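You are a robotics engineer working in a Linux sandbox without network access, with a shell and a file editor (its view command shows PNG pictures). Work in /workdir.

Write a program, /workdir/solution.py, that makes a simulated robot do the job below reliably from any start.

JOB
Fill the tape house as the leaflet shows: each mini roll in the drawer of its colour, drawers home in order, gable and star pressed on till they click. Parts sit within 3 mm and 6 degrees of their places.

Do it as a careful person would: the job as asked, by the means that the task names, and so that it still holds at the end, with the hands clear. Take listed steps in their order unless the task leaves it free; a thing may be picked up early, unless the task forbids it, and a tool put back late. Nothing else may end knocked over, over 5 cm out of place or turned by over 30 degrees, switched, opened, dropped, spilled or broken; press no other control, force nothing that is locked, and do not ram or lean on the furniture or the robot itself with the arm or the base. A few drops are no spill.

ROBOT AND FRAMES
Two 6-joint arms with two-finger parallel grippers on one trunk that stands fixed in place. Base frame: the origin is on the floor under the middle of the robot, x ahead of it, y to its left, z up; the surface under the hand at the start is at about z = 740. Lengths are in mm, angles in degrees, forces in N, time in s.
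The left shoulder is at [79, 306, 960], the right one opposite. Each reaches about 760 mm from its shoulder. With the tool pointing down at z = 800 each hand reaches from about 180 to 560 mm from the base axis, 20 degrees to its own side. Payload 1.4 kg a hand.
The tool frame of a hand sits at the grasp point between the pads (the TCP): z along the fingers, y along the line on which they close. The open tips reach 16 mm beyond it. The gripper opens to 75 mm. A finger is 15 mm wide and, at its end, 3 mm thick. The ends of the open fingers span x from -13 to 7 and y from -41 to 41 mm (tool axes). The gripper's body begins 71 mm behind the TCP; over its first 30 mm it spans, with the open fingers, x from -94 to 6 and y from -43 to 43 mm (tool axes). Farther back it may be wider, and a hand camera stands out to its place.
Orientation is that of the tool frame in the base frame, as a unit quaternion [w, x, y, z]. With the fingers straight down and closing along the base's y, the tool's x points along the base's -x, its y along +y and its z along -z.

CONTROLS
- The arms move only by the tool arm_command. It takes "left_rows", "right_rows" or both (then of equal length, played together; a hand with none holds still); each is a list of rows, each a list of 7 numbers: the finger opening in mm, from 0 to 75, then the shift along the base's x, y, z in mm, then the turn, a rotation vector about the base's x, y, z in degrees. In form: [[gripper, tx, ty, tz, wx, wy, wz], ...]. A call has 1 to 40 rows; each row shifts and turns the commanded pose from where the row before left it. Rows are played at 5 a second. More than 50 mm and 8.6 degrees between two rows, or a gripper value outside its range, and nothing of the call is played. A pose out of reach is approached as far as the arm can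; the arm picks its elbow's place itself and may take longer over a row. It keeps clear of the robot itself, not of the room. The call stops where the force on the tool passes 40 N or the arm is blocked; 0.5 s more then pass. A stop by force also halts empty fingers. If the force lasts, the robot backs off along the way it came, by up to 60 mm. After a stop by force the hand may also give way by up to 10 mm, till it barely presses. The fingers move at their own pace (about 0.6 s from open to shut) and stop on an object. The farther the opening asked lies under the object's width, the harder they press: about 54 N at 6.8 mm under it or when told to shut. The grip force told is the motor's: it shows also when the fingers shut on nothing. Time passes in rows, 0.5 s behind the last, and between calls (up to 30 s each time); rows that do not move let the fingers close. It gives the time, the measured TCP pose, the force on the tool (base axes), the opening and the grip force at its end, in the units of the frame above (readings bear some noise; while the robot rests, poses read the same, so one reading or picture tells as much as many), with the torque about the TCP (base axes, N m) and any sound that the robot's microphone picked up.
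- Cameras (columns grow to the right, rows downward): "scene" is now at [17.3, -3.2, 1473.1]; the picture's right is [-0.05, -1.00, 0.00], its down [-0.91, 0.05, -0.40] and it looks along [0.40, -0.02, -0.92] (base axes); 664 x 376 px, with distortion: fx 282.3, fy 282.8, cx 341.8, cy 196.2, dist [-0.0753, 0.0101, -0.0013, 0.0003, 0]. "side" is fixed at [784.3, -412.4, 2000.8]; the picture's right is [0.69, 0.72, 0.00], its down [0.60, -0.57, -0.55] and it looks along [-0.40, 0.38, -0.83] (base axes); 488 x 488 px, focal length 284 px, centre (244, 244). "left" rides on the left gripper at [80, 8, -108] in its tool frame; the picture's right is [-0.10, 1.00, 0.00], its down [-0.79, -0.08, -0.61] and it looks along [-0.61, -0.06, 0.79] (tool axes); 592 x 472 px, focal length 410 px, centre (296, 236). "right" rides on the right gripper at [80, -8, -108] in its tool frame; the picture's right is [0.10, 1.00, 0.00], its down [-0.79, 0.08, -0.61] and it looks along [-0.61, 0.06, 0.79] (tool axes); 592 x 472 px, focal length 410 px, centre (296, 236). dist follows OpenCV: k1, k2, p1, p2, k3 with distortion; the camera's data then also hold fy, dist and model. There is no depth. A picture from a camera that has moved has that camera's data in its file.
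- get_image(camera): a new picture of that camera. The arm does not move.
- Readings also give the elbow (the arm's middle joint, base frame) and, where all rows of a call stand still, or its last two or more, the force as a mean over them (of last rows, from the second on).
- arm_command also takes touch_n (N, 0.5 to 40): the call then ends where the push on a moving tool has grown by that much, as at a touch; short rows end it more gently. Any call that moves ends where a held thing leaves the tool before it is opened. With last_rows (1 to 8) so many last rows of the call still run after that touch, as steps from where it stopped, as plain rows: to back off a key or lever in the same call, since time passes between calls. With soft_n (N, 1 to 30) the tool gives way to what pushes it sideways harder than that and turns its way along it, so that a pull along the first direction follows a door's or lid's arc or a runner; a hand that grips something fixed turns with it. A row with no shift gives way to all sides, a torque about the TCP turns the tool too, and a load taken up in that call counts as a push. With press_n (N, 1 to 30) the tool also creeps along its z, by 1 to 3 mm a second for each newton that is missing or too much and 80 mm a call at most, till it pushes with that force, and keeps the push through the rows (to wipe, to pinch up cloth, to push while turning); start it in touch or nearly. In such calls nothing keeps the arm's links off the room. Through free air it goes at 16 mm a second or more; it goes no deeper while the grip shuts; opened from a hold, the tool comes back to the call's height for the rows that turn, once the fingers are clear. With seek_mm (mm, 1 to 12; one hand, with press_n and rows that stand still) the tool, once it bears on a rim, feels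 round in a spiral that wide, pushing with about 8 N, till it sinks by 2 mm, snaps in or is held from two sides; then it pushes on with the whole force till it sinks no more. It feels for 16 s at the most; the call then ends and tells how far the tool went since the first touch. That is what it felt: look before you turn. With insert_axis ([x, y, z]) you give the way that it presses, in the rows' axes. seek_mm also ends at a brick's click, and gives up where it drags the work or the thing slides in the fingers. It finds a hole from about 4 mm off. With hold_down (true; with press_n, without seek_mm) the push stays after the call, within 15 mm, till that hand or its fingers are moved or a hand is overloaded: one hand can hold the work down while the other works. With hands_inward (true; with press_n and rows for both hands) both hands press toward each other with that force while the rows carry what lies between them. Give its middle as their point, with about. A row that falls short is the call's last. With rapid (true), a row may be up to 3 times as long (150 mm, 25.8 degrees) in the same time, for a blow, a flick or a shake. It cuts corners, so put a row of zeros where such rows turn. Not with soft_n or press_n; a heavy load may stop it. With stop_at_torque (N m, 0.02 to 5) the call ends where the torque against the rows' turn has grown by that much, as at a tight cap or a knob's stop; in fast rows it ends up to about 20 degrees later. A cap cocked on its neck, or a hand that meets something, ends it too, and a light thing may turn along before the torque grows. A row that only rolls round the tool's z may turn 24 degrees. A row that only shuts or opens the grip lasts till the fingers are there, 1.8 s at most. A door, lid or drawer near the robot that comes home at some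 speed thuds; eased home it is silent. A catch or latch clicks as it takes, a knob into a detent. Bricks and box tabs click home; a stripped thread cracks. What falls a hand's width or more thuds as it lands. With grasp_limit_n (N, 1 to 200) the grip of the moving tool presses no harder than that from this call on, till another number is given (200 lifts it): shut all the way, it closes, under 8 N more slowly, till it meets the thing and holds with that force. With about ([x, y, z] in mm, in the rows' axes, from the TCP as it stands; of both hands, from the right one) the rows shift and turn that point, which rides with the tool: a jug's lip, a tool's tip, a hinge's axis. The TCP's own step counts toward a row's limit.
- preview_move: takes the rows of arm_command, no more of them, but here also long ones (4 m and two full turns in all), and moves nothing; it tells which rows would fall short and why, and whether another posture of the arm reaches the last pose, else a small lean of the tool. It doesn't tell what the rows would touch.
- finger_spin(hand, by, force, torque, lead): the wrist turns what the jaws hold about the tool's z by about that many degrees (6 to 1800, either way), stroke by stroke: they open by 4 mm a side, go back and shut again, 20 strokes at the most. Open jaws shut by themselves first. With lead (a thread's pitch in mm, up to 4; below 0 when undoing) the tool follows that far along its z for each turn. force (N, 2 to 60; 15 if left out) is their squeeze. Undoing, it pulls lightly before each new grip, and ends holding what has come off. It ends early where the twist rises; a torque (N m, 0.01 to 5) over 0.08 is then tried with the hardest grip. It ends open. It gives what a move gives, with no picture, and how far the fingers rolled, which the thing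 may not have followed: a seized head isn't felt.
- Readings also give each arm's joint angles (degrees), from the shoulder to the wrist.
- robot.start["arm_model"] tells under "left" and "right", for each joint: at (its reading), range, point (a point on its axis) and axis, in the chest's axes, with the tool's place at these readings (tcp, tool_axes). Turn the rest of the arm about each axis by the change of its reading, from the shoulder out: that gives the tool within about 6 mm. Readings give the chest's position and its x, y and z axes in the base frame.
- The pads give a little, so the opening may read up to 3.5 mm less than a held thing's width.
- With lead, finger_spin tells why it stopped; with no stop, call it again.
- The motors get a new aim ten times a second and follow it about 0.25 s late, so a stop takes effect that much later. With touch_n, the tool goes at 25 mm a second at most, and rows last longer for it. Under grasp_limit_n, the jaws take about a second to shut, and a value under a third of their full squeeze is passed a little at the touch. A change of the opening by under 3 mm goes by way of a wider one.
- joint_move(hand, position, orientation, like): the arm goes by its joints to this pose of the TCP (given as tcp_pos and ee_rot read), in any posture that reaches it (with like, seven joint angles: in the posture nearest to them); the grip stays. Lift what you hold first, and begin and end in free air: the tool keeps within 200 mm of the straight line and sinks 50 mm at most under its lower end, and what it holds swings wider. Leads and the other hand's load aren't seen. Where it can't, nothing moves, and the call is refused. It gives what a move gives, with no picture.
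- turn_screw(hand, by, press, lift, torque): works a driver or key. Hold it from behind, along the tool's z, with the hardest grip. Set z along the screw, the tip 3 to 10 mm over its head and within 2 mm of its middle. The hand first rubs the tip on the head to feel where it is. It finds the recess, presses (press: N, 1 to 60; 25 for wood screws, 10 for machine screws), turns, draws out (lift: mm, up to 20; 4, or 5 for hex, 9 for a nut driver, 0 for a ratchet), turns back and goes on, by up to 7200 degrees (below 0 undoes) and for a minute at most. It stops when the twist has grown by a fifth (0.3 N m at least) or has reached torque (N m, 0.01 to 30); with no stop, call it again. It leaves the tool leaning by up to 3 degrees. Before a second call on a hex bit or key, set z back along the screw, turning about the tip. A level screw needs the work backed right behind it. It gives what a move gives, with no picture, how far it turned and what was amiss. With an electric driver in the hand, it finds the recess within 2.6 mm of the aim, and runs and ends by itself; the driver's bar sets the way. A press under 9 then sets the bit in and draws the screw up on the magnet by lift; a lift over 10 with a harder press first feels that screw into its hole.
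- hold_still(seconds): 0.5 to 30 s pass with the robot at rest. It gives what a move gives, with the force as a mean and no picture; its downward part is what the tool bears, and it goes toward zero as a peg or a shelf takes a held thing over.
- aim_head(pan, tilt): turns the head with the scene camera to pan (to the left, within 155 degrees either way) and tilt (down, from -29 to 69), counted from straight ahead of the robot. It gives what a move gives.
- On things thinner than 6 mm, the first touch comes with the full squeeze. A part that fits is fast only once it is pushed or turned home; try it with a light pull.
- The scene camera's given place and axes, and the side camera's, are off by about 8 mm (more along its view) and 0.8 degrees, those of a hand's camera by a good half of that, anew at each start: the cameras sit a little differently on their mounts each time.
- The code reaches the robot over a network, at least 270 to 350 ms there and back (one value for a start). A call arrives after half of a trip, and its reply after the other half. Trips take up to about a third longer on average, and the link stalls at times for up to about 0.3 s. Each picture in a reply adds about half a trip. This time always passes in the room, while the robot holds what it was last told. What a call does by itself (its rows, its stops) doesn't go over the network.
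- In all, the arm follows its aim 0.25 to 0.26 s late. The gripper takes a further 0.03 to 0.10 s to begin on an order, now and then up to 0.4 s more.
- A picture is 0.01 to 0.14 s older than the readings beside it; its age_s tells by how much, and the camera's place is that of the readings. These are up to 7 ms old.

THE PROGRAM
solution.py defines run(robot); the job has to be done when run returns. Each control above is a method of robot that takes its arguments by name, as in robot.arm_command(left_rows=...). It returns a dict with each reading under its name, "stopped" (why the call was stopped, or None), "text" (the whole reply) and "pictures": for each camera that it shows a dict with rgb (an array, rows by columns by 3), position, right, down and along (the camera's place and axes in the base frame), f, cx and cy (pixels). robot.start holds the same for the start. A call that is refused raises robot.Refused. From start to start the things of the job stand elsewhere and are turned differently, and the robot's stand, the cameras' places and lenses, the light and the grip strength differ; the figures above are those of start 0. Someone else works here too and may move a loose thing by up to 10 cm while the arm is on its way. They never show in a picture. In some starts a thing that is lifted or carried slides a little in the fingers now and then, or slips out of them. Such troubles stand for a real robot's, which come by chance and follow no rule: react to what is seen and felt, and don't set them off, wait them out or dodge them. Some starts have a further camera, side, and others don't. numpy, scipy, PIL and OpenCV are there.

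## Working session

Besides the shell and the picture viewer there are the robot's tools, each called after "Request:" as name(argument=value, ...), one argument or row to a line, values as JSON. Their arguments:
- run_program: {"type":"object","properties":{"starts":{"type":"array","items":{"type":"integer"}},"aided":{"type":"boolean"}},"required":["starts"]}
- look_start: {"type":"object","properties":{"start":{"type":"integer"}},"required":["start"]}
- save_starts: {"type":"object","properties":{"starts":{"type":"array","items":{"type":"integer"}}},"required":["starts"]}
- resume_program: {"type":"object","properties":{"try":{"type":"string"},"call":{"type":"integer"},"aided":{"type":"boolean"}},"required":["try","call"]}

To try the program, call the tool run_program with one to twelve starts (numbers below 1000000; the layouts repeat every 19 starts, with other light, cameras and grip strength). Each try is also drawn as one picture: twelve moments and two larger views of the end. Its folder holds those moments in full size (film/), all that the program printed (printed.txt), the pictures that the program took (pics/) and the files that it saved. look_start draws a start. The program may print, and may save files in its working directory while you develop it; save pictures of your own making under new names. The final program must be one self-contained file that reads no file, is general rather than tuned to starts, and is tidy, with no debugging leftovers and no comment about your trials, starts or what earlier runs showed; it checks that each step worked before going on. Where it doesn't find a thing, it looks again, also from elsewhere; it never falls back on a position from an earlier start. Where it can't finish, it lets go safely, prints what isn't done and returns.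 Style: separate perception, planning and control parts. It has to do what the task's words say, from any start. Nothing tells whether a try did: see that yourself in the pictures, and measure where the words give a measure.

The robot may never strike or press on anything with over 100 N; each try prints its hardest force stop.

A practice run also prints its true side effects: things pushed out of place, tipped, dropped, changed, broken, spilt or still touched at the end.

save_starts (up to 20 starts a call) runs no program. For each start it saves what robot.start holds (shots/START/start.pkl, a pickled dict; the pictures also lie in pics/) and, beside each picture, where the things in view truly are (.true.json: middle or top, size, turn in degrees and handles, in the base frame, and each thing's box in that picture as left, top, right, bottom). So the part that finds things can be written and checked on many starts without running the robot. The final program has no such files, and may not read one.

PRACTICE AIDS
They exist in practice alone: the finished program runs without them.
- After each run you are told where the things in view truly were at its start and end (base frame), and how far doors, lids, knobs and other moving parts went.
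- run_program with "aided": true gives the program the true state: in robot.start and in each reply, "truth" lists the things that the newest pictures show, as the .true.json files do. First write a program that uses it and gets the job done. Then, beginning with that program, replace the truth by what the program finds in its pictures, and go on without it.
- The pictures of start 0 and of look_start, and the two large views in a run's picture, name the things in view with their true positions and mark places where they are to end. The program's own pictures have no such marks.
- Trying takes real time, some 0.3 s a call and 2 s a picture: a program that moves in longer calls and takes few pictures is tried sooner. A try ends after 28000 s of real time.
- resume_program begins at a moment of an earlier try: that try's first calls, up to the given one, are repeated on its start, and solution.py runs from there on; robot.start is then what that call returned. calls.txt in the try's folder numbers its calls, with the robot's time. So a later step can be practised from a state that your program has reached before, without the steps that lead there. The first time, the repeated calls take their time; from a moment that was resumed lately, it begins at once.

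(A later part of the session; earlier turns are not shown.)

```bash
cd /workdir/dev
python3 - <<'E'
from ed import *
sub('70','route(Space(self.world, self, opening), self.pose, goal)','route(Space(self.world, self, with_other_hand=True), self.pose, goal, opening)')
cut('80','def missing_shapes','def first_looks','''def missing_shapes(world):
    """The shapes of which not all things have been found for certain."""
    small = [shape for shape in SMALL
             if sum(thing.seen > 1 for colour, thing in world.coloured(shape).items() if colour) < len(COLOURS)]
    return small + [shape for shape, part in LARGE
                    if not any(thing.seen > (shape is not LEAFLET) for thing in world.of(part))]


''')
E
cat > e8.py <<'E'
def dump(world, name):
    nm={DRAWER:'drawer',ROLL:'roll',HOUSE:'house',GABLE:'gable',STAR:'star',HOLDER:'holder',BLOCK:'block',LEAFLET:'leaflet'}
    pickle.dump(([(nm[t.shape],t.pose,t.seen,t.colour,t.knob_votes) for t in world.things],[a.faults for a in world.arms],world.rims),open(name,'wb'))
def main(robot):
    W=World();L,R=[Arm(robot,h,W) for h in('left','right')]
    survey(W);note('survey',robot.n,len(missing_shapes(W)));dump(W,'world.pkl')
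    for lf in W.of(LEAFLET):
        L.park();T=pose([lf.pose[0,3]-270,lf.pose[1,3]-30,950])@pointing(8,55)
        try: R.travel(T,grip=75);R.look();note('leaflet')
        except Trouble as e: note(e)
E
sh mk.sh e8.py; ls ../runs; cat > g1.py <<'E'
from replay import *
for r in sys.argv[1:]:
    t=time.time();G=replay(r,src='/workdir/solution.py',quiet=True);W=G['W']
    print(r[-12:],G['R'].n,'%.0fs'%(time.time()-t),[(len(W.of(G[s])),sum(t.seen>1 for t in W.coloured(G[s]).values())) for s in('ROLL','DRAWER')],[len(W.of(G[s])) for s in('HOUSE','HOLDER','BLOCK','LEAFLET')])
E
python3 g1.py ../runs/009_start[0-4]
```

```text
002_start2
003_start2
004_start0
004_start1
004_start3
004_start4
004_start6
004_start7
005_start10
005_start2
005_start3
006_start10
006_start13
007_start1
007_start6
008_start13
008_start2
008_start6
009_start0
009_start1
009_start2
009_start3
009_start4
009_start5
009_start6
009_start7
009_start8
009_start9
^^^^
  File "/workdir/solution.py", line 1740, in look
    return self.world.observe(self, self.picture(), wanted)
                                    ~~~~~~~~~~~~^^
  File "/workdir/solution.py", line 1737, in picture
    return Picture(self.robot.get_image(camera=self.name)["pictures"][self.name])
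                   ~~~~~~~~~~~~~~~~~~~~~~~~~~~~~~~~~~~~~~~~~~~~~~~~~~^^^^^^^^^^^
KeyError: 'right'

calls 30 t 54.7 cpu 16
s/009_start0 30 16s [(8, 8), (8, 8)] [0, 1, 1, 1]
calls 25 t 41.6 cpu 26
s/009_start1 25 10s [(8, 8), (8, 8)] [1, 1, 1, 1]
DIVERGED at 22 get_image arm_command
s/009_start2 22 9s [(8, 7), (8, 8)] [1, 1, 1, 1]
calls 23 t 37.2 cpu 43
s/009_start3 23 9s [(8, 8), (8, 8)] [1, 1, 1, 1]
^^^^
  File "/workdir/solution.py", line 1740, in look
    return self.world.observe(self, self.picture(), wanted)
                                    ~~~~~~~~~~~~^^
  File "/workdir/solution.py", line 1737, in picture
    return Picture(self.robot.get_image(camera=self.name)["pictures"][self.name])
                   ~~~~~~~~~~~~~~~~~~~~~~~~~~~~~~~~~~~~~~~~~~~~~~~~~~^^^^^^^^^^^
KeyError: 'right'

calls 25 t 40.3 cpu 54
s/009_start4 25 11s [(8, 8), (8, 8)] [1, 1, 1, 0]
```

Request:
run_program(
  starts=[10,11,12,14,15,16,17,18],
  aided=true,
)

```text
start 10: the program ran to its end; ended at 63 s after 33 calls; force stops 0; side effects: none; picture: runs/010_start10/film.png
truly, at the start (base frame, mm): plywood house middle [384.0, 7.0, 787.0], turned 97.0 degrees; little drawer middle [517.0, -106.0, 753.0], turned -99.0 degrees; mini roll middle [406.0, 275.0, 747.0], turned 115.0 degrees; little drawer middle [440.0, 431.0, 753.0], turned -175.0 degrees; mini roll middle [479.0, -313.0, 747.0], turned 139.0 degrees; little drawer middle [585.0, -269.0, 753.0], turned 97.0 degrees; mini roll middle [629.0, 322.0, 747.0], turned -79.0 degrees; little drawer middle [677.0, 126.0, 753.0], turned -115.0 degrees; mini roll middle [532.0, 135.0, 747.0], turned 154.0 degrees; little drawer middle [659.0, -385.0, 753.0], turned 22.0 degrees; mini roll middle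 [688.0, -145.0, 747.0], turned -11.0 degrees; little drawer middle [509.0, 242.0, 753.0], turned -33.0 degrees; mini roll middle [499.0, 542.0, 747.0], turned 149.0 degrees; little drawer middle [526.0, 362.0, 753.0], turned -179.0 degrees; mini roll middle [653.0, 14.0, 747.0], turned 146.0 degrees; little drawer middle [386.0, -233.0, 753.0], turned -47.0 degrees
truly, at the end (base frame, mm): plywood house middle [384.0, 7.0, 787.0], turned 97.0 degrees; little drawer middle [517.0, -106.0, 753.0], turned -99.0 degrees; mini roll middle [406.0, 275.0, 747.0], turned 115.0 degrees; little drawer middle [440.0, 431.0, 753.0], turned -175.0 degrees; mini roll middle [479.0, -313.0, 747.0], turned 139.0 degrees; little drawer middle [585.0, -269.0, 753.0], turned 97.0 degrees; mini roll middle [629.0, 322.0, 747.0], turned -79.0 degrees; little drawer middle [677.0, 126.0, 753.0], turned -115.0 degrees; mini roll middle [532.0, 135.0, 747.0], turned 154.0 degrees; little drawer middle [659.0, -385.0, 753.0], turned 22.0 degrees; mini roll middle [688.0, -145.0, 747.0], turned -11.0 degrees; little drawer middle [509.0, 242.0, 753.0], turned -33.0 degrees; mini roll middle [499.0, 542.0, 747.0], turned 149.0 degrees; little drawer middle [526.0, 362.0, 753.0], turned -179.0 degrees; mini roll middle [653.0, 14.0, 747.0], turned 146.0 degrees; mini roll middle [545.0, -27.0, 747.0], turned 26.0 degrees
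calls 33 t 62.6 cpu 19

start 11: the program ran to its end; ended at 64 s after 37 calls; force stops 0; side effects: none; picture: runs/010_start11/film.png
truly, at the start (base frame, mm): plywood house middle [559.0, -91.0, 787.0], turned -87.0 degrees; little drawer middle [391.0, -140.0, 753.0], turned -32.0 degrees; mini roll middle [519.0, 196.0, 747.0], turned -155.0 degrees; little drawer middle [444.0, 396.0, 753.0], turned 90.0 degrees; mini roll middle [468.0, -208.0, 747.0], turned -169.0 degrees; little drawer middle [389.0, -621.0, 753.0], turned -48.0 degrees; mini roll middle [665.0, 41.0, 747.0], turned -139.0 degrees; little drawer middle [394.0, 200.0, 753.0], turned 20.0 degrees; mini roll middle [377.0, 12.0, 747.0], turned -136.0 degrees; little drawer middle [677.0, -416.0, 753.0], turned 94.0 degrees; mini roll middle [318.0, -225.0, 747.0], turned -164.0 degrees; little drawer middle [668.0, -143.0, 753.0], turned 14.0 degrees; mini roll middle [455.0, 67.0, 747.0], turned -19.0 degrees; little drawer middle [557.0, 419.0, 753.0], turned 86.0 degrees; mini roll middle [279.0, -430.0, 747.0], turned -165.0 degrees; little drawer middle [548.0, -416.0, 753.0], turned -126.0 degrees
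truly, at the end (base frame, mm): plywood house middle [559.0, -91.0, 787.0], turned -87.0 degrees; little drawer middle [391.0, -140.0, 753.0], turned -32.0 degrees; mini roll middle [519.0, 196.0, 747.0], turned -155.0 degrees; little drawer middle [444.0, 396.0, 753.0], turned 90.0 degrees; mini roll middle [468.0, -208.0, 747.0], turned -169.0 degrees; little drawer middle [389.0, -621.0, 753.0], turned -48.0 degrees; mini roll middle [665.0, 41.0, 747.0], turned -139.0 degrees; little drawer middle [394.0, 200.0, 753.0], turned 20.0 degrees; mini roll middle [377.0, 12.0, 747.0], turned -136.0 degrees; little drawer middle [677.0, -416.0, 753.0], turned 94.0 degrees; mini roll middle [318.0, -225.0, 747.0], turned -164.0 degrees; little drawer middle [668.0, -143.0, 753.0], turned 14.0 degrees; mini roll middle [455.0, 67.0, 747.0], turned -19.0 degrees; little drawer middle [557.0, 419.0, 753.0], turned 86.0 degrees; mini roll middle [279.0, -430.0, 747.0], turned -165.0 degrees; little drawer middle [548.0, -416.0, 753.0], turned -126.0 degrees
calls 37 t 63.7 cpu 15

start 12: the program ran to its end; ended at 38 s after 21 calls; force stops 0; side effects: none; picture: runs/010_start12/film.png
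truly, at the start (base frame, mm): plywood house middle [553.0, -28.0, 787.0], turned -89.0 degrees; little drawer middle [400.0, -19.0, 753.0], turned 14.0 degrees; mini roll middle [593.0, 472.0, 747.0], turned -64.0 degrees; little drawer middle [379.0, 139.0, 753.0], turned -177.0 degrees; mini roll middle [442.0, -235.0, 747.0], turned 165.0 degrees; little drawer middle [492.0, -404.0, 753.0], turned -35.0 degrees; mini roll middle [471.0, 248.0, 747.0], turned -126.0 degrees; little drawer middle [405.0, 390.0, 753.0], turned 60.0 degrees; mini roll middle [452.0, 121.0, 747.0], turned 170.0 degrees; little drawer middle [634.0, -252.0, 753.0], turned 175.0 degrees; mini roll middle [497.0, -313.0, 747.0], turned 110.0 degrees; little drawer middle [544.0, 200.0, 753.0], turned 98.0 degrees; mini roll middle [321.0, 218.0, 747.0], turned -54.0 degrees; little drawer middle [546.0, 335.0, 753.0], turned 133.0 degrees; mini roll middle [714.0, -552.0, 747.0], turned 146.0 degrees; little drawer middle [643.0, 76.0, 753.0], turned 91.0 degrees
truly, at the end (base frame, mm): plywood house middle [553.0, -28.0, 787.0], turned -89.0 degrees; little drawer middle [400.0, -19.0, 753.0], turned 14.0 degrees; mini roll middle [593.0, 472.0, 747.0], turned -64.0 degrees; little drawer middle [379.0, 139.0, 753.0], turned -177.0 degrees; mini roll middle [442.0, -235.0, 747.0], turned 165.0 degrees; little drawer middle [492.0, -404.0, 753.0], turned -35.0 degrees; mini roll middle [471.0, 248.0, 747.0], turned -126.0 degrees; little drawer middle [405.0, 390.0, 753.0], turned 60.0 degrees; mini roll middle [452.0, 121.0, 747.0], turned 170.0 degrees; little drawer middle [634.0, -252.0, 753.0], turned 175.0 degrees; mini roll middle [497.0, -313.0, 747.0], turned 110.0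 degrees; little drawer middle [544.0, 200.0, 753.0], turned 98.0 degrees; mini roll middle [321.0, 218.0, 747.0], turned -54.0 degrees; little drawer middle [546.0, 335.0, 753.0], turned 133.0 degrees; mini roll middle [714.0, -552.0, 747.0], turned 146.0 degrees; little drawer middle [643.0, 76.0, 753.0], turned 91.0 degrees
calls 21 t 37.5 cpu 11

start 14: the program ran to its end; ended at 62 s after 35 calls; force stops 0; side effects: none; picture: runs/010_start14/film.png
truly, at the start (base frame, mm): plywood house middle [538.0, -48.0, 787.0], turned -90.0 degrees; little drawer middle [420.0, -110.0, 753.0], turned 36.0 degrees; mini roll middle [551.0, 116.0, 747.0], turned 116.0 degrees; little drawer middle [499.0, 252.0, 753.0], turned -78.0 degrees; mini roll middle [245.0, -240.0, 747.0], turned 53.0 degrees; little drawer middle [551.0, -453.0, 753.0], turned 159.0 degrees; mini roll middle [656.0, -17.0, 747.0], turned -56.0 degrees; little drawer middle [413.0, 86.0, 753.0], turned 75.0 degrees; mini roll middle [423.0, -19.0, 747.0], turned 145.0 degrees; little drawer middle [462.0, -216.0, 753.0], turned -84.0 degrees; mini roll middle [714.0, -331.0, 747.0], turned -100.0 degrees; little drawer middle [599.0, 468.0, 753.0], turned -110.0 degrees; mini roll middle [443.0, 183.0, 747.0], turned 4.0 degrees; little drawer middle [296.0, 175.0, 753.0], turned -14.0 degrees; mini roll middle [382.0, -489.0, 747.0], turned 134.0 degrees; little drawer middle [570.0, -233.0, 753.0], turned 2.0 degrees
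truly, at the end (base frame, mm): plywood house middle [538.0, -48.0, 787.0], turned -90.0 degrees; little drawer middle [420.0, -110.0, 753.0], turned 36.0 degrees; mini roll middle [551.0, 116.0, 747.0], turned 116.0 degrees; little drawer middle [499.0, 252.0, 753.0], turned -78.0 degrees; mini roll middle [245.0, -240.0, 747.0], turned 53.0 degrees; little drawer middle [551.0, -453.0, 753.0], turned 159.0 degrees; mini roll middle [656.0, -17.0, 747.0], turned -56.0 degrees; little drawer middle [413.0, 86.0, 753.0], turned 75.0 degrees; mini roll middle [423.0, -19.0, 747.0], turned 145.0 degrees; little drawer middle [462.0, -216.0, 753.0], turned -84.0 degrees; mini roll middle [714.0, -331.0, 747.0], turned -100.0 degrees; little drawer middle [599.0, 468.0, 753.0], turned -110.0 degrees; mini roll middle [443.0, 183.0, 747.0], turned 4.0 degrees; little drawer middle [296.0, 175.0, 753.0], turned -14.0 degrees; mini roll middle [382.0, -489.0, 747.0], turned 134.0 degrees; little drawer middle [570.0, -233.0, 753.0], turned 2.0 degrees
calls 35 t 61.5 cpu 14

start 15: the program ran to its end; ended at 51 s after 29 calls; force stops 0; side effects: none; picture: runs/010_start15/film.png
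truly, at the start (base frame, mm): plywood house middle [362.0, -35.0, 787.0], turned 118.0 degrees; little drawer middle [555.0, -252.0, 753.0], turned 80.0 degrees; mini roll middle [563.0, 60.0, 747.0], turned 4.0 degrees; little drawer middle [644.0, -34.0, 753.0], turned 41.0 degrees; mini roll middle [617.0, -123.0, 747.0], turned 92.0 degrees; little drawer middle [523.0, -149.0, 753.0], turned -125.0 degrees; mini roll middle [406.0, 327.0, 747.0], turned -19.0 degrees; little drawer middle [787.0, 224.0, 753.0], turned 106.0 degrees; mini roll middle [755.0, 312.0, 747.0], turned 133.0 degrees; little drawer middle [299.0, -453.0, 753.0], turned 76.0 degrees; mini roll middle [501.0, -70.0, 747.0], turned -133.0 degrees; little drawer middle [490.0, 135.0, 753.0], turned -10.0 degrees; mini roll middle [349.0, 140.0, 747.0], turned -42.0 degrees; little drawer middle [327.0, 283.0, 753.0], turned -172.0 degrees; mini roll middle [445.0, -228.0, 747.0], turned -45.0 degrees; little drawer middle [346.0, -237.0, 753.0], turned 44.0 degrees
truly, at the end (base frame, mm): plywood house middle [362.0, -35.0, 787.0], turned 118.0 degrees; little drawer middle [555.0, -252.0, 753.0], turned 80.0 degrees; mini roll middle [563.0, 60.0, 747.0], turned 4.0 degrees; little drawer middle [644.0, -34.0, 753.0], turned 41.0 degrees; mini roll middle [617.0, -123.0, 747.0], turned 92.0 degrees; little drawer middle [523.0, -149.0, 753.0], turned -125.0 degrees; mini roll middle [406.0, 327.0, 747.0], turned -19.0 degrees; little drawer middle [787.0, 224.0, 753.0], turned 106.0 degrees; mini roll middle [755.0, 312.0, 747.0], turned 133.0 degrees; little drawer middle [299.0, -453.0, 753.0], turned 76.0 degrees; mini roll middle [501.0, -70.0, 747.0], turned -133.0 degrees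; little drawer middle [490.0, 135.0, 753.0], turned -10.0 degrees; mini roll middle [349.0, 140.0, 747.0], turned -42.0 degrees; little drawer middle [327.0, 283.0, 753.0], turned -172.0 degrees; mini roll middle [445.0, -228.0, 747.0], turned -45.0 degrees; little drawer middle [346.0, -237.0, 753.0], turned 44.0 degrees
calls 29 t 50.2 cpu 14

start 16: the program ran to its end; ended at 60 s after 35 calls; force stops 0; side effects: none; picture: runs/010_start16/film.png
truly, at the start (base frame, mm): plywood house middle [533.0, 36.0, 787.0], turned -90.0 degrees; little drawer middle [421.0, -328.0, 753.0], turned -132.0 degrees; mini roll middle [286.0, 476.0, 747.0], turned -157.0 degrees; little drawer middle [299.0, 142.0, 753.0], turned -161.0 degrees; mini roll middle [433.0, -143.0, 747.0], turned -153.0 degrees; little drawer middle [394.0, -468.0, 753.0], turned -107.0 degrees; mini roll middle [434.0, 137.0, 747.0], turned -175.0 degrees; little drawer middle [661.0, 5.0, 753.0], turned 138.0 degrees; mini roll middle [407.0, 71.0, 747.0], turned -125.0 degrees; little drawer middle [546.0, -438.0, 753.0], turned -167.0 degrees; mini roll middle [680.0, 150.0, 747.0], turned 25.0 degrees; little drawer middle [364.0, 368.0, 753.0], turned -92.0 degrees; mini roll middle [725.0, 265.0, 747.0], turned 125.0 degrees; little drawer middle [475.0, 440.0, 753.0], turned 60.0 degrees; mini roll middle [659.0, -183.0, 747.0], turned 6.0 degrees; little drawer middle [666.0, -263.0, 753.0], turned 158.0 degrees
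truly, at the end (base frame, mm): plywood house middle [533.0, 36.0, 787.0], turned -90.0 degrees; little drawer middle [421.0, -328.0, 753.0], turned -132.0 degrees; mini roll middle [286.0, 476.0, 747.0], turned -157.0 degrees; little drawer middle [299.0, 142.0, 753.0], turned -161.0 degrees; mini roll middle [433.0, -143.0, 747.0], turned -153.0 degrees; little drawer middle [394.0, -468.0, 753.0], turned -107.0 degrees; mini roll middle [434.0, 137.0, 747.0], turned -175.0 degrees; little drawer middle [661.0, 5.0, 753.0], turned 138.0 degrees; mini roll middle [407.0, 71.0, 747.0], turned -125.0 degrees; little drawer middle [546.0, -438.0, 753.0], turned -167.0 degrees; mini roll middle [680.0, 150.0, 747.0], turned 25.0 degrees; little drawer middle [364.0, 368.0, 753.0], turned -92.0 degrees; mini roll middle [725.0, 265.0, 747.0], turned 125.0 degrees; little drawer middle [475.0, 440.0, 753.0], turned 60.0 degrees; mini roll middle [659.0, -183.0, 747.0], turned 6.0 degrees; little drawer middle [666.0, -263.0, 753.0], turned 158.0 degrees
calls 35 t 59.0 cpu 15

start 17: the program ran to its end; ended at 98 s after 58 calls; force stops 0; side effects: none; picture: runs/010_start17/film.png
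truly, at the start (base frame, mm): plywood house middle [542.0, 83.0, 787.0], turned -95.0 degrees; little drawer middle [515.0, -355.0, 753.0], turned 24.0 degrees; mini roll middle [499.0, 313.0, 747.0], turned -69.0 degrees; little drawer middle [378.0, 78.0, 753.0], turned 157.0 degrees; mini roll middle [308.0, -169.0, 747.0], turned -157.0 degrees; little drawer middle [566.0, -98.0, 753.0], turned 155.0 degrees; mini roll middle [268.0, 124.0, 747.0], turned -177.0 degrees; little drawer middle [377.0, 314.0, 753.0], turned -54.0 degrees; mini roll middle [563.0, 276.0, 747.0], turned 105.0 degrees; little drawer middle [567.0, -456.0, 753.0], turned 111.0 degrees; mini roll middle [425.0, -86.0, 747.0], turned 113.0 degrees; little drawer middle [665.0, 95.0, 753.0], turned -179.0 degrees; mini roll middle [460.0, 398.0, 747.0], turned 92.0 degrees; little drawer middle [801.0, 296.0, 753.0], turned -29.0 degrees; mini roll middle [713.0, -281.0, 747.0], turned 56.0 degrees; little drawer middle [623.0, -206.0, 753.0], turned 67.0 degrees
truly, at the end (base frame, mm): plywood house middle [542.0, 83.0, 787.0], turned -95.0 degrees; little drawer middle [515.0, -355.0, 753.0], turned 24.0 degrees; little drawer middle [378.0, 78.0, 753.0], turned 157.0 degrees; little drawer middle [566.0, -98.0, 753.0], turned 155.0 degrees; little drawer middle [377.0, 314.0, 753.0], turned -54.0 degrees; mini roll middle [563.0, 276.0, 747.0], turned 105.0 degrees; little drawer middle [567.0, -456.0, 753.0], turned 111.0 degrees; little drawer middle [665.0, 95.0, 753.0], turned -179.0 degrees; little drawer middle [801.0, 296.0, 753.0], turned -29.0 degrees; little drawer middle [623.0, -206.0, 753.0], turned 67.0 degrees; gable middle [653.0, 302.0, 786.0], turned -90.0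 degrees; star middle [602.0, -306.0, 782.0], turned -115.0 degrees; star block middle [602.0, -306.0, 749.0], turned -115.0 degrees; leaflet middle [821.0, 4.0, 873.0], turned -88.0 degrees; gable rest middle [653.0, 302.0, 748.0], turned -90.0 degrees
calls 58 t 97.6 cpu 21

start 18: the program ran to its end; ended at 42 s after 23 calls; force stops 0; side effects: none; picture: runs/010_start18/film.png
truly, at the start (base frame, mm): plywood house middle [546.0, -79.0, 787.0], turned -68.0 degrees; little drawer middle [401.0, 46.0, 753.0], turned 149.0 degrees; mini roll middle [573.0, 430.0, 747.0], turned 134.0 degrees; little drawer middle [372.0, 138.0, 753.0], turned 3.0 degrees; mini roll middle [405.0, -410.0, 747.0], turned 107.0 degrees; little drawer middle [650.0, -511.0, 753.0], turned 8.0 degrees; mini roll middle [325.0, -12.0, 747.0], turned -33.0 degrees; little drawer middle [561.0, 326.0, 753.0], turned 175.0 degrees; mini roll middle [611.0, 90.0, 747.0], turned 36.0 degrees; little drawer middle [326.0, -363.0, 753.0], turned -56.0 degrees; mini roll middle [506.0, -418.0, 747.0], turned 30.0 degrees; little drawer middle [490.0, 110.0, 753.0], turned 72.0 degrees; mini roll middle [499.0, 441.0, 747.0], turned -126.0 degrees; little drawer middle [284.0, 253.0, 753.0], turned 172.0 degrees; mini roll middle [430.0, -242.0, 747.0], turned -122.0 degrees; little drawer middle [671.0, -378.0, 753.0], turned 149.0 degrees
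truly, at the end (base frame, mm): plywood house middle [546.0, -79.0, 787.0], turned -68.0 degrees; little drawer middle [401.0, 46.0, 753.0], turned 149.0 degrees; mini roll middle [573.0, 430.0, 747.0], turned 134.0 degrees; little drawer middle [372.0, 138.0, 753.0], turned 3.0 degrees; little drawer middle [650.0, -511.0, 753.0], turned 8.0 degrees; mini roll middle [325.0, -12.0, 747.0], turned -33.0 degrees; little drawer middle [561.0, 326.0, 753.0], turned 175.0 degrees; mini roll middle [611.0, 90.0, 747.0], turned 36.0 degrees; mini roll middle [506.0, -418.0, 747.0], turned 30.0 degrees; little drawer middle [490.0, 110.0, 753.0], turned 72.0 degrees; mini roll middle [499.0, 441.0, 747.0], turned -126.0 degrees; little drawer middle [284.0, 253.0, 753.0], turned 172.0 degrees; mini roll middle [430.0, -242.0, 747.0], turned -122.0 degrees; little drawer middle [671.0, -378.0, 753.0], turned 149.0 degrees; mini roll middle [475.0, -547.0, 747.0], turned 88.0 degrees; gable middle [720.0, 272.0, 786.0], turned -63.0 degrees
calls 23 t 41.7 cpu 13
```

```bash
cd /workdir/dev; python3 f4.py ../runs/010_*; cat ../runs/010_*/notes.txt; python3 - <<'E'
from lib import *
ims=[]
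for r in sorted(glob.glob('../runs/010_*')):
    f=sorted(glob.glob(r+'/pics/*.png'))[-1];ims.append(cv2.resize(cv2.imread(f)[::-1,::-1],None,fx=.8,fy=.8,interpolation=cv2.INTER_AREA))
tile(ims,4)
E
```

```text
_start10 rolls [4, 7, 6, 8, 7, 5, 2, 2] drawers [9, 9, 5, 6, 4, 4, 4, 3] [('block', 3, 706, -223, 8), ('leaflet', 3, 757, 44, 1), ('holder', 2, 694, 370, 0)] [632, -533]
_start11 rolls [8, 4, 9, 8, 4, 7, 4, 2] drawers [6, 4, 9, 5, 4, 3, 2, 2] [('holder', 7, 661, 212, 0), ('leaflet', 6, 725, -113, 1), ('block', 3, 664, -271, 29)] [482, -686]
_start12 rolls [2, 3, 5, 2, 3, 3, 2, 2] drawers [6, 2, 3, 3, 5, 3, 2, 2] [('block', 3, 621, -340, 5), ('leaflet', 2, 722, 0, 0), ('holder', 2, 647, 275, 5)] [539, -629]
_start14 rolls [3, 6, 7, 2, 5, 5, 2, 2] drawers [5, 7, 5, 5, 5, 6, 2, 3] [('holder', 7, 643, 253, 0), ('leaflet', 9, 695, 0, 0), ('block', 4, 535, -352, 150)] [536, -629]
_start15 rolls [2, 3, 5, 5, 4, 3, 3, 5] drawers [6, 9, 3, 6, 2, 6, 4, 2] [('holder', 4, 622, 283, -11), ('block', 5, 564, -348, 16), ('leaflet', 1, 725, -54, -1)] [542, -632]
_start16 rolls [2, 5, 6, 5, 4, 4, 4, 2] drawers [3, 8, 5, 4, 2, 3, 3, 4] [('leaflet', 3, 705, 16, 0), ('block', 5, 570, -126, -2), ('holder', 5, 596, 411, 1)] [638, -530]
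_start17 rolls [4, 7, 11, 3, 9, 2, 5, 6] drawers [4, 13, 15, 6, 12, 5, 6] [('leaflet', 13, 718, -9, 2), ('block', 10, 592, -316, 155), ('holder', 7, 642, 292, 0)] [584, -590]
_start18 rolls [2, 3, 3, 2, 4, 3, 2, 2] drawers [4, 2, 2, 3, 3, 3, 2, 2] [('leaflet', 3, 703, -111, -1), ('block', 3, 639, -272, 10), ('holder', 2, 702, 272, 27)] [548, -629]
[30 56] survey 30 0
[33 63] leaflet
[34 56] survey 34 0
[37 64] leaflet
[18 31] survey 18 0
[21 38] leaflet
[32 54] survey 32 0
[35 62] leaflet
[26 44] survey 26 0
[29 50] leaflet
[32 52] survey 32 0
[35 59] leaflet
[55 92] survey 55 1
[58 98] leaflet
[20 35] survey 20 0
[23 42] leaflet
```

View /workdir/v/a.png

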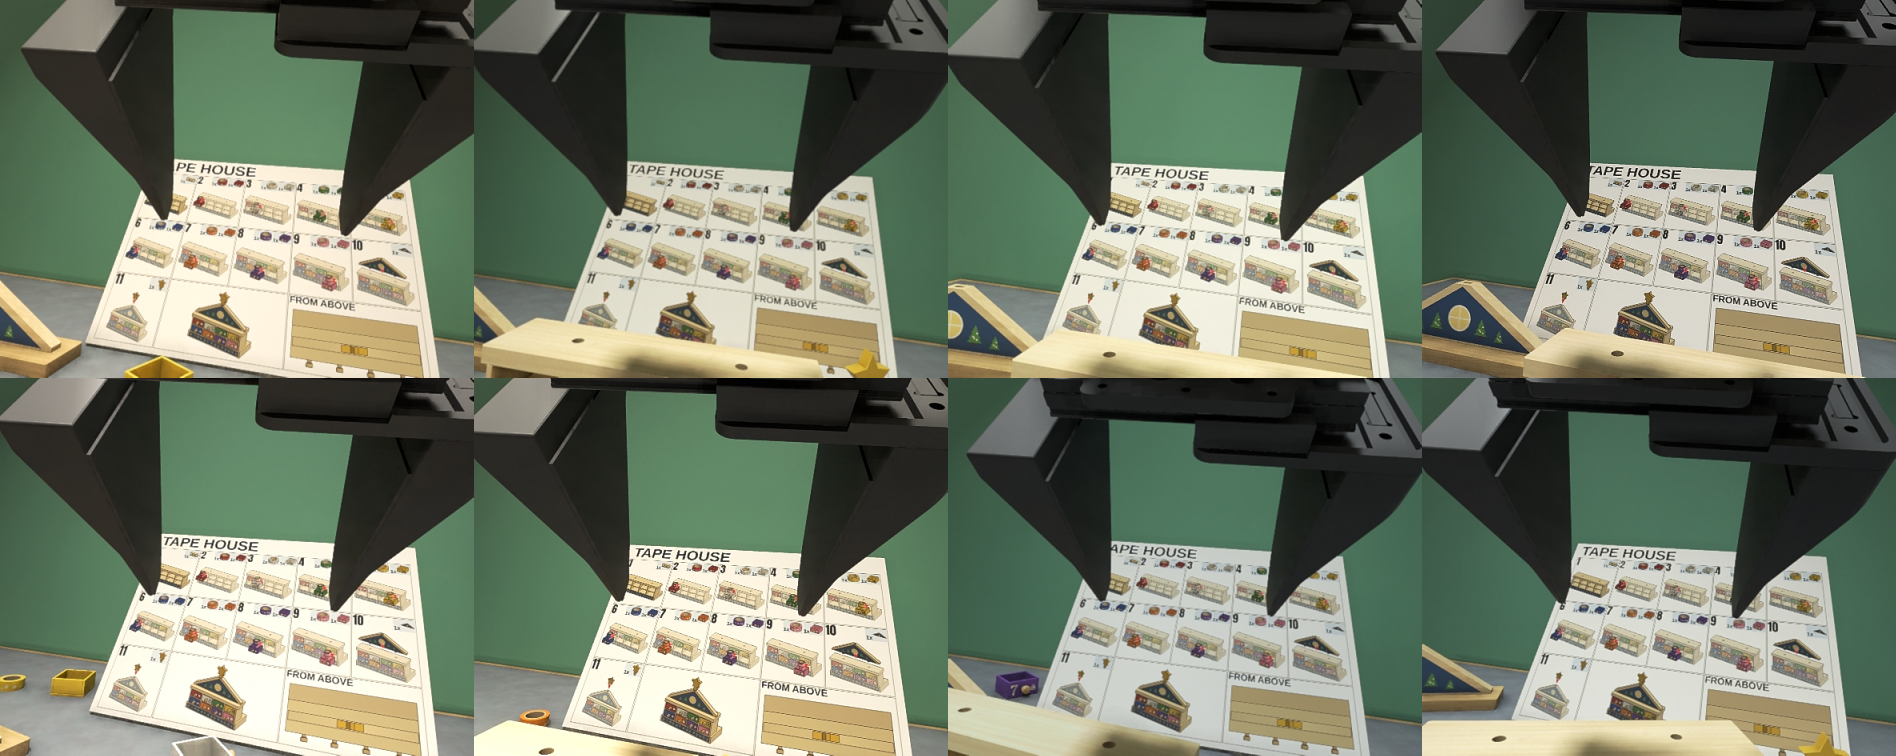

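```bash
cd /workdir/dev
cat > g2.py <<'E'
from replay import *
rows=[]
def setup(G):
    A=G['Arm'];play=A.play
    def p(s,aims,grip=None,**o):
        j0=s.joints.copy();r=play(s,aims,grip,**o)
        if len(aims)>2: rows.append((run,s.name,j0,np.array(aims),s.joints.copy(),s.chain.loads(s.joints)))
        return r
    A.play=p
for run in sys.argv[1:]: replay(run,setup=setup,quiet=True)
pickle.dump(rows,open('g2.pkl','wb'))
E
(python3 g2.py ../runs/010_start1[0-4] && mv g2.pkl g2a.pkl) >/dev/null; python3 - <<'E'
import pickle,numpy as np
np.set_printoptions(precision=2,suppress=True,linewidth=200)
R=pickle.load(open('g2a.pkl','rb'))
for j in range(6):
    print('J',j+1)
    for run in sorted({r[0] for r in R}):
      for h in('left','right'):
        v=[]
        for r in R:
            if r[0]==run and r[1]==h:
                d=r[3][-1,j]-r[3][-3,j]
                if abs(d)>.5: v.append((np.sign(d),r[3][-1,j]-r[4][j],r[5][j]))
        v=np.array(v)
        print('  ',run[-2:],h[0],'+',np.sort(v[v[:,0]>0,1]),'-',np.sort(-v[v[:,0]<0,1]))
E
```

```text
J 1
   10 l + [0.17 0.34 0.48] - [0.22 0.29 0.37 0.42]
   10 r + [0.02 0.16 0.21] - [-0.06  0.12  0.31]
   11 l + [0.28 0.32 0.44] - [0.09 0.14 0.47 0.51]
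   11 r + [0.12 0.17 0.34 0.43] - [0.05 0.25 0.51]
   12 l + [0.41] - [-0.11  0.12  0.38]
   12 r + [0.1  0.25] - [0.18 0.27]
   14 l + [0.08 0.24 0.37 0.43] - [0.12 0.18 0.22 0.23]
   14 r + [-0.04  0.32  0.39] - [0.05 0.1  0.14 0.43]
J 2
   10 l + [0.74 0.84 0.97] - [0.1  0.54 1.2 ]
   10 r + [0.35 0.58 0.95 1.07 1.21] - [0.44]
   11 l + [0.35 0.66 0.82 0.82] - [0.49 0.67]
   11 r + [0.26 0.64] - [0.7  0.73 0.9  1.26]
   12 l + [1.03] - [0.55 0.98]
   12 r + [0.78 0.94] - [0.58 0.59]
   14 l + [0.43 0.51 1.14] - [0.52 0.68 0.98]
   14 r + [0.76 0.95] - [0.29 0.53 0.73]
J 3
   10 l + [-0.07  0.08] - [0.53 0.65 0.84 0.96]
   10 r + [-0.36 -0.22  1.27] - [-0.36  0.55  0.57  0.93]
   11 l + [0.3  0.55 0.68 0.89] - [0.3  0.34 0.8  0.97]
   11 r + [0.2  0.69 0.94 1.45] - [-0.13  0.64]
   12 l + [-0.19  0.49] - [0.51 1.26]
   12 r + [0.2  0.29 0.53] - [0.62]
   14 l + [-0.17  0.48  0.53  0.56  0.63] - [0.46 0.67 1.16]
   14 r + [0.04 0.27 0.41 0.53] - [0.75 0.98]
J 4
   10 l + [0.32 0.36 0.44 0.6 ] - [-0.14  0.28  0.39]
   10 r + [0.11 0.53 0.6  2.04] - [0.02 0.32 1.3 ]
   11 l + [0.26 0.27 0.28 0.3  0.32 0.76] - [0.37 0.75]
   11 r + [0.33 0.65] - [0.19 0.26 0.7  0.72 1.61]
   12 l + [0.44 0.46 0.48] - [0.54]
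   12 r + [0.49] - [0.45 0.48 0.75]
   14 l + [0.32 0.5  1.01] - [0.   0.45 0.52]
   14 r + [0.4  0.41 0.53] - [0.34 0.44 0.49 0.77]
J 5
   10 l + [0.37 0.44 0.7 ] - [0.61]
   10 r + [0.19 0.45 0.46 0.48 0.49 0.53] - [0.58]
   11 l + [0.3  0.4  0.41 0.51] - [0.3  0.33]
   11 r + [0.25 0.3  0.56 0.58 0.64] - [0.23 0.32]
   12 l + [0.3  0.56] - []
   12 r + [0.39 0.42] - [0.69]
   14 l + [0.31 0.47 0.53 0.69] - [0.28]
   14 r + [0.3  0.38 0.68 0.88] - [0.58]
J 6
   10 l + [-0.07  0.4   0.86] - [0.26 0.3  0.48]
   10 r + [0.07 0.3  0.47 0.56] - [0.05 0.6  0.7 ]
   11 l + [0.13 0.46 0.48 0.72] - [0.17 0.49 0.87]
   11 r + [0.33 0.35 0.36 0.72] - [0.15 0.6  0.6 ]
   12 l + [-0.01  0.45  0.52] - [0.02]
   12 r + [0.37] - [0.27 0.42 0.44]
   14 l + [0.26 0.41 0.49] - [0.24 0.33 0.55]
   14 r + [0.49 0.52 0.7 ] - [0.23 0.36 0.42 0.47]
```

```bash
cd /workdir/dev; cat > g3.py <<'E'
from replay import *
from scipy.spatial.transform import Rotation
np.set_printoptions(precision=2,suppress=True,linewidth=200)
E=entries(sys.argv[1]);last=E[0][2]
for n,k,d in E[1:]:
    if n=='get_image':
        h=k['camera'];p=d['pictures'][h];q=last[h+'_ee_rot'];R=Rotation.from_quat([*q[1:],q[0]]).as_matrix()
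        print(h,R.T@(np.array(p['position'])-last[h+'_tcp_pos']),p['position'],p.get('age_s'))
    else: last=d
print(p, d.keys())
E
python3 g3.py ../runs/010_start11
```

```text
left [  79.14    8.46 -108.18] [ 202.2  442.2 1127.5] 0.063
left [  79.15    8.3  -108.18] [ 202.2  442.2 1127.5] 0.077
left [  79.19    7.97 -107.87] [ 293.6  218.3 1037.5] 0.091
right [  80.09   -7.68 -107.69] [ 240.4 -238.  1093.2] 0.063
right [  80.09   -7.78 -107.79] [ 240.4 -238.1 1093.2] 0.089
right [  80.48   -7.91 -107.68] [ 256.4 -217.8 1080.9] 0.066
right [  80.03   -7.72 -108.06] [ 293.1 -211.1 1041.3] 0.085
left [  79.55    8.37 -107.8 ] [ 277.3  346.8 1102.3] 0.065
right [  80.3    -7.86 -107.95] [ 195.2 -521.4 1104.2] 0.075
right [  79.81   -7.72 -107.94] [ 377.  -433.5 1039.1] 0.095
left [  80.11    8.6  -107.45] [333.7 304.4 976. ] 0.081
left [  79.66    8.07 -108.26] [400.6 311.4 979. ] 0.089
right [  80.58   -7.33 -108.4 ] [ 186.7 -517.  1104. ] 0.081
left [  80.09    8.26 -108.2 ] [ 435.8  394.9 1040.5] 0.066
left [  79.63    8.12 -108.35] [ 274.3  431.8 1104.3] 0.065
right [  79.69   -7.48 -107.85] [ 368.8 -380.6 1037. ] 0.08
left [  80.24    8.19 -108.04] [ 436.9  208.1 1040.2] 0.075
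left [  80.12    8.41 -108.52] [ 438.3  208.5 1038.8] 0.08
right [  80.09   -7.68 -107.97] [ 319.8 -158.7  944.1] 0.072
{'position': array([ 319.8, -158.7,  944.1]), 'right': array([-0.17,  0.98, -0.07]), 'down': array([-0.06,  0.06,  1.  ]), 'along': array([0.98, 0.17, 0.05]), 'f': 409.5, 'cx': 296.0, 'cy': 236.0, 'age_s': 0.072, 'rgb': 3867695643} dict_keys(['stopped', 'text', 'taken', 'truth', 'pictures'])
```

```bash
cd /workdir/dev; cat > g3.py <<'E'
from lib import *
from replay import entries
np.set_printoptions(precision=2,suppress=True,linewidth=200)
E=entries(sys.argv[1]);last=E[0][2]
for n,k,d in E[1:]:
    if n=='get_image':
        h=k['camera'];p=d['pictures'][h];c=Chain(1 if h=='left' else -1,np.round(E[0][2]['chest position']))
        q=c.sharpen(np.delete(last[h+'_joint angles'],2),last[h+'_tcp_pos']);T=c.tool(q)
        C=pose(p['position'],np.c_[p['right'],p['down'],p['along']])
        print(h[0],to_step(inverse(T)@C))
    else: last=d
print(p['right'].tolist(),d['text'],d['taken'])
E
python3 g3.py ../runs/010_start11 | sort
```

```text
[-0.1714, 0.9827, -0.0707] taken 
l [  79.22    8.06 -107.81  -28.47  -31.42   91.76]
l [  79.3     8.31 -108.08  -28.48  -31.39   91.82]
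l [  79.3     8.31 -108.08  -28.49  -31.38   91.79]
l [  79.47    8.36 -107.88  -28.38  -31.4    91.82]
l [  79.7     8.34 -108.19  -28.41  -31.4    91.74]
l [  79.78    8.15 -108.24  -28.4   -31.41   91.77]
l [  80.03    8.3  -108.59  -28.45  -31.37   91.76]
l [  80.14    8.41 -107.42  -28.58  -31.06   91.66]
l [  80.14    8.5  -108.16  -28.42  -31.34   91.78]
l [  80.18    8.32 -108.07  -28.39  -31.42   91.8 ]
r [  79.69   -7.52 -107.89  -30.62  -27.78   81.02]
r [  79.92   -7.73 -107.87  -30.57  -27.75   81.04]
r [  80.1    -7.51 -108.01  -30.58  -27.73   81.13]
r [  80.1    -7.78 -108.    -30.56  -27.77   81.12]
r [  80.24   -7.52 -107.62  -30.5   -27.75   81.11]
r [  80.26   -7.8  -107.69  -30.54  -27.73   81.04]
r [  80.3    -7.89 -107.81  -30.49  -27.71   81.18]
r [  80.35   -7.65 -107.92  -30.59  -27.69   81.14]
r [  80.61   -7.11 -108.38  -30.47  -27.77   81.12]
```

```bash
cd /workdir/dev; cat > g3.py <<'E'
from lib import *
from replay import entries
np.set_printoptions(precision=2,suppress=True,linewidth=200)
for h in('left','right'):
  V=[]
  for r in glob.glob('../runs/0[01][09]_*'):
    last=entries(r)[0][2]
    p=last['pictures'][h];c=Chain(1 if h=='left' else -1,np.array(last['chest position']))
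    q=c.sharpen(np.delete(last[h+'_joint angles'],2),last[h+'_tcp_pos']);T=c.tool(q)
    C=pose(p['position'],np.c_[p['right'],p['down'],p['along']])
    V.append(to_step(inverse(T@c.mount)@C))
  print(np.mean(V,0),np.std(V,0))
print([entries(r)[0][2]['chest position'] for r in glob.glob('../runs/010_*')])
E
python3 g3.py
```

```text
[-0.15  0.1  -0.08 -0.01  0.01  0.01] [0.34 0.32 0.57 0.06 0.05 0.05]
[ 0.05 -0.18  0.11 -0.03 -0.03  0.03] [0.3  0.31 0.19 0.06 0.06 0.05]
[[-0.0, -0.0, 960.0], [0.0, 0.2, 960.1], [-0.1, -0.1, 959.9], [-0.1, -0.1, 960.1], [-0.1, -0.0, 959.9], [-0.0, 0.0, 960.0], [-0.0, 0.1, 959.9], [-0.1, 0.1, 960.0]]
```

```bash
cd /workdir/dev; cat > src/75_skills.py <<'E'
# =============================================================================
# Control: taking, carrying and sliding things, guided by the hand's camera
# =============================================================================

def misfit(a, b, lever=40.0):
    """How far apart two poses are, with their turn counted at a lever's length."""
    step = to_step(inverse(a) @ b)
    return np.linalg.norm(step[:3]) + lever * np.radians(np.linalg.norm(step[3:]))


def watch(arm, *things):
    """Takes a picture, in which the things have to show."""
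    arm.look()
    for thing in things:
        if thing.sighting is None:
            thing.missed += 1
            raise Trouble(f"the {thing} does not show where it should")


def settle(arm, goal, things, tolerance, tries=3):
    """Looks and corrects till the tool is at a goal, which is a function of the estimate."""
    planned = goal()
    for left in range(tries, -1, -1):
        watch(arm, *things)
        if misfit(planned, goal()) > 25:
            raise Trouble(f"the {things[0]} has moved")
        if misfit(arm.pose, goal(), 15.0) < tolerance or not left:
            return
        arm.straight(goal(), speed=30.0)


def reach(arm, thing, grasp):
    """Brings the hand down to a grasp."""
    def tool(height=0.0):
        return shift(z=height) @ thing.pose @ grasp.seat

    arm.travel(tool(grasp.lift), grip=grasp.opening)
    settle(arm, lambda: tool(grasp.lift), [thing], 5.0 if grasp.width else 1.5)
    arm.straight(tool(), speed=45.0)
    if grasp.width:
        settle(arm, tool, [thing], 2.0, tries=1)


def clasp(arm, thing, grasp):
    """Shuts the fingers on a thing, which lines it up between the pads."""
    arm.set_grip(0.0, grasp_limit_n=25.0 if thing.shape in SMALL else 50.0)
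    if not -5.0 < arm.opening - grasp.width < 2.5:
        arm.set_grip(grasp.opening)
        raise Trouble(f"the fingers did not close on the {thing} as they should")
    along_pads = to_step(inverse(arm.pose) @ thing.pose @ grasp.seat) * (1, 0, 1, 0, 1, 0)
    closing = np.abs(grasp.seat[:3, 1])
    play = np.r_[3.0 - 2.6 * closing, 0.7 + 3.0 * closing]
    thing.put(arm, from_step(along_pads) @ inverse(grasp.seat), play / 3, play)
    arm.load, arm.grasp = thing, grasp


def release(arm, opening):
    """Opens the fingers, and returns the pose in which they leave their load."""
    place = arm.load.pose
    arm.set_grip(min(MAX_OPENING, opening))
    arm.load.put_on_table(place, sliding(2.0, 2.0))
    arm.load = None
    return place


def rise(arm, height, speed=60.0):
    arm.straight(shift(z=height) @ arm.pose, speed=speed)


def pick(arm, thing, grasp, height=12.0):
    reach(arm, thing, grasp)
    clasp(arm, thing, grasp)
    rise(arm, height, speed=40.0)
    watch(arm, thing)


def set_down(arm, goal):
    """Carries the load to a pose on the table, and lets it go there."""
    thing, grasp = arm.load, arm.grasp
    arm.travel(shift(z=13.0) @ goal @ inverse(thing.place))
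    watch(arm, thing)
    arm.straight(shift(z=-0.5) @ goal @ inverse(thing.place), speed=30.0)
    release(arm, grasp.opening)
    rise(arm, grasp.lift)
    watch(arm, thing)


def carry_out(thing, move):
    pick(move.arm, thing, move.grasp)
    set_down(move.arm, move.goal)


def slide(thing, move):
    """Slides a thing over the table, in a grip or before the shut fingers."""
    arm, grasp = move.arm, move.grasp
    reach(arm, thing, grasp)
    tools = sweep(thing, move.goal) @ grasp.seat
    if grasp.width:
        clasp(arm, thing, grasp)
        arm.follow(tools, speed=70.0)
        release(arm, grasp.opening)
    else:
        thing.put_on_table(move.goal, sliding(6.0, 5.0))
        arm.follow(tools, speed=50.0)
    rise(arm, grasp.lift)
    arm.look(arm.world.sought_as(thing))
    watch(arm, thing) if thing.sighting is None else None


# =============================================================================
# Control: rolls into drawers, drawers into cubbies
# =============================================================================

def drop_in(arm, drawer, goal):
    """Lets the held roll go just inside a drawer's rim. The goal is its pose in the drawer's frame."""
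    roll = arm.load

    def tool(height):
        return shift(z=height) @ drawer.pose @ goal @ inverse(roll.place)

    arm.travel(tool(16.0))
    settle(arm, lambda: tool(16.0), [drawer, roll], 3.0)
    arm.straight(tool(0.0), speed=25.0)
    settle(arm, lambda: tool(0.0), [drawer, roll], 1.0)
    release(arm, arm.opening + 12.0)
    roll.put(drawer, ROLL_SEAT, sliding(2.0, 0.0) + floating(0.3, 0.3), sliding(2.0, 0.0))
    rise(arm, 16.0)
    watch(arm, drawer, roll)


def enter(arm, house, cubby, side):
    """Leads the held drawer into its cubby: one corner first, then along the wall and the floor that it meets."""
    drawer = arm.load

    def tool(stage):
        return house.pose @ entering(cubby, side, *stage) @ inverse(drawer.place)

    def depth():
        return (inverse(house.pose @ cubby) @ drawer.pose)[0, 3] + 48.0

    arm.travel(shift(-12.0) @ tool(ENTRY[0]))
    settle(arm, lambda: shift(-12.0) @ tool(ENTRY[0]), [house, drawer], 4.0)
    arm.straight(tool(ENTRY[0]), speed=25.0)
    settle(arm, lambda: tool(ENTRY[0]), [house, drawer], 1.2)
    for stages in (ENTRY[1:5], ENTRY[5:]):
        arm.straight(*map(tool, stages), speed=14.0)
        house.loosen(sliding(1.0, 0.5))
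        watch(arm, house, drawer)
        if depth() < stages[-1][0] - 5.5:
            raise Trouble(f"the {drawer} has caught on the house")
    seat = cubby @ shift(depth() - 48.0)
    release(arm, 60.0)
    drawer.put(house, seat, IN_CUBBY / 2, IN_CUBBY)


IN_CUBBY = np.array([3.0, 0.6, 0.6, 0.5, 1.5, 1.5])


def push_home(arm, house, drawer, cubby):
    """Pushes a drawer's front, to either side of its knob, till it is flush with the house."""
    def tool(out):
        return house.pose @ cubby @ shift(-out) @ PUSHING_SEAT

    out = -(inverse(cubby) @ drawer.place)[0, 3]
    if misfit(arm.pose, tool(out)) > 40:
        arm.travel(tool(out + 22.0), grip=PUSHING_OPENING)
    else:
        arm.straight(tool(out + 14.0), speed=50.0)
        arm.set_grip(PUSHING_OPENING)
    watch(arm, house, drawer)
    arm.straight(tool(out + 3.0), tool(-3.0), speed=25.0)
    drawer.put(house, cubby, IN_CUBBY, IN_CUBBY)
    house.loosen(sliding(1.5, 0.7))
    arm.straight(shift(z=8.0) @ tool(28.0), speed=60.0)
    watch(arm, house, drawer)
E
python3 - <<'E'
from ed import *
sub('64','CUPS = {','''PUSHING_SEAT, PUSHING_OPENING = fingertip((-24, 0, 14), 0, 42), 26.0
# A drawer's way into its cubby: depth, slant (1 is the full one), and room from the wall and the floor.
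ENTRY = ((-6.0, 1.0, 3.0), (3.5, 1.0, 3.0), (4.0, 1.0, -2.0), (9.0, 0.85, -2.0), (16.0, 0.35, -1.0),
         (22.0, 0.1, 0.2), (30.0, 0.0, 0.7))
CUPS = {''')
sub('64','def strain(','''def entering(cubby, side, depth, slant, room):
    """A drawer's pose in the house's frame, with its nose up and turned away from the wall on one side."""
    corner = cubby @ shift(-24.3, side * (24.75 - room), room)
    return corner @ turn("z", -7.0 * side * slant) @ turn("y", -12.0 * slant) @ shift(depth - 24.0, -24.0 * side)


def strain(''')
sub('45','''    def put(self, bearer''','''    def __str__(self):
        return " ".join(word for word in (self.colour, NOUNS[self.shape]) if word)

    def put(self, bearer''')
sub('20','SMALL = (ROLL, DRAWER)','''SMALL = (ROLL, DRAWER)
NOUNS = {ROLL: "roll", DRAWER: "drawer", HOUSE: "house", GABLE: "gable", STAR: "star", HOLDER: "gable's rest",
         BLOCK: "star's block", LEAFLET: "leaflet"}''')
sub('70','''        self.grip = MAX_OPENING
''','''        self.grip = MAX_OPENING
        self.load = self.grasp = None
''','''    def travel(self, goal, grip=None, speed=200.0):
''','''    def travel(self, goal, grip=None, speed=200.0, alone=True):
        for other in self.world.arms:
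            if alone and other is not self:
                other.park()
''','self.travel(rest)','self.travel(rest, alone=False)')
sub('80','arm.travel(above @ pointing(side * yaw, 5.0))','arm.travel(above @ pointing(side * yaw, 5.0), alone=False)',
'pointing(-8.0 * side, 28.0))','pointing(-8.0 * side, 28.0), alone=False)',
'''        if gap(other.pose, tool) < 330:
            other.park()
        arm.travel(tool)
''','''        arm.travel(tool, alone=gap(other.pose, tool) < 330)
''')
E
cat > g4.py <<'E'
from replay import *
exec(open('/workdir/dev/lib.py').read().split("def quat")[1].join(["def quat",""]).split("KIND=")[0]) if 0 else 0
G=replay('../runs/010_start17',quiet=True,stop=int(sys.argv[1]),setup=lambda G:hook(G)) if 0 else 0
def setup(G):
    W=G['World'];ob=W.observe;fs=W.first_sighting
    def observe(s,arm,pic,wanted=()):
        v=ob(s,arm,pic,wanted);p=G['carry'](G['inverse'](arm.camera),np.array([[801,296,766.]]))
        if pic.sees(p,())[0]: print(G['R'].n,arm.name,pic.pixels(p),p[0,2].round(),pic.sees(p,v.screens()),len(wanted),G['R'].files[G['R'].n,arm.name][-20:])
        return v
    def first(s,view,thing,place,finder):
        r=fs(s,view,thing,place,finder)
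        if np.hypot(*(place[:2,3]-(801,296)))<40: print('  cand',place[:2,3],r and r.support)
        return r
    W.observe=observe;W.first_sighting=first
replay('../runs/010_start17',setup=setup,quiet=True)
E
python3 g4.py
```

```text
3 left [[353.7 414. ]] 606.0 [False] 6 17/pics/003_left.png
  cand [784.4 312.1] None
  cand [793.  317.8] None
5 left [[524.  169.4]] 497.0 [ True] 6 17/pics/006_left.png
10 right [[452.9 258.4]] 723.0 [ True] 4 7/pics/012_right.png
  cand [786.3 307.6] None
  cand [799.  306.9] None
  cand [781.5 261.9] None
12 left [[503.4 358.4]] 535.0 [ True] 4 17/pics/014_left.png
18 left [[305.3 281.7]] 516.0 [False] 3 17/pics/022_left.png
20 left [[323.8 432.6]] 653.0 [False] 1 17/pics/024_left.png
24 right [[535.4 331.4]] 618.0 [ True] 1 7/pics/029_right.png
  cand [788.4 299.4] None
30 left [[456.1 256.7]] 467.0 [ True] 1 17/pics/037_left.png
34 left [[320.  333.5]] 493.0 [False] 1 17/pics/042_left.png
36 right [[279.5 371.4]] 785.0 [False] 1 7/pics/045_right.png
  cand [789.9 291.9] None
38 left [[180.2 272.5]] 487.0 [ True] 1 17/pics/047_left.png
43 right [[ 27.5 348.4]] 566.0 [False] 1 7/pics/054_right.png
45 left [[313.4 265.4]] 491.0 [False] 1 17/pics/056_left.png
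47 right [[371.3 386.2]] 668.0 [False] 1 7/pics/059_right.png
49 right [[372.7 387.9]] 666.0 [False] 1 7/pics/061_right.png
51 right [[373.9 387.2]] 666.0 [False] 1 7/pics/063_right.png
53 right [[373.6 385. ]] 667.0 [False] 1 7/pics/066_right.png
55 right [[372.2 386. ]] 668.0 [False] 1 7/pics/068_right.png
  cand [788.9 290.1] 0.5322601641056339
58 right [[502.6 100.4]] 545.0 [ True] 0 7/pics/072_right.png
calls 58 t 97.6 cpu 20
```

```bash
cd /workdir/dev; python3 - <<'E'
from lib import *
ims=[cv2.imread('../runs/010_start17/pics/%03d_left.png'%k)[::-1,::-1] for k in(6,37,47)]
tile(ims,3)
E
```

```text
(no output)
```

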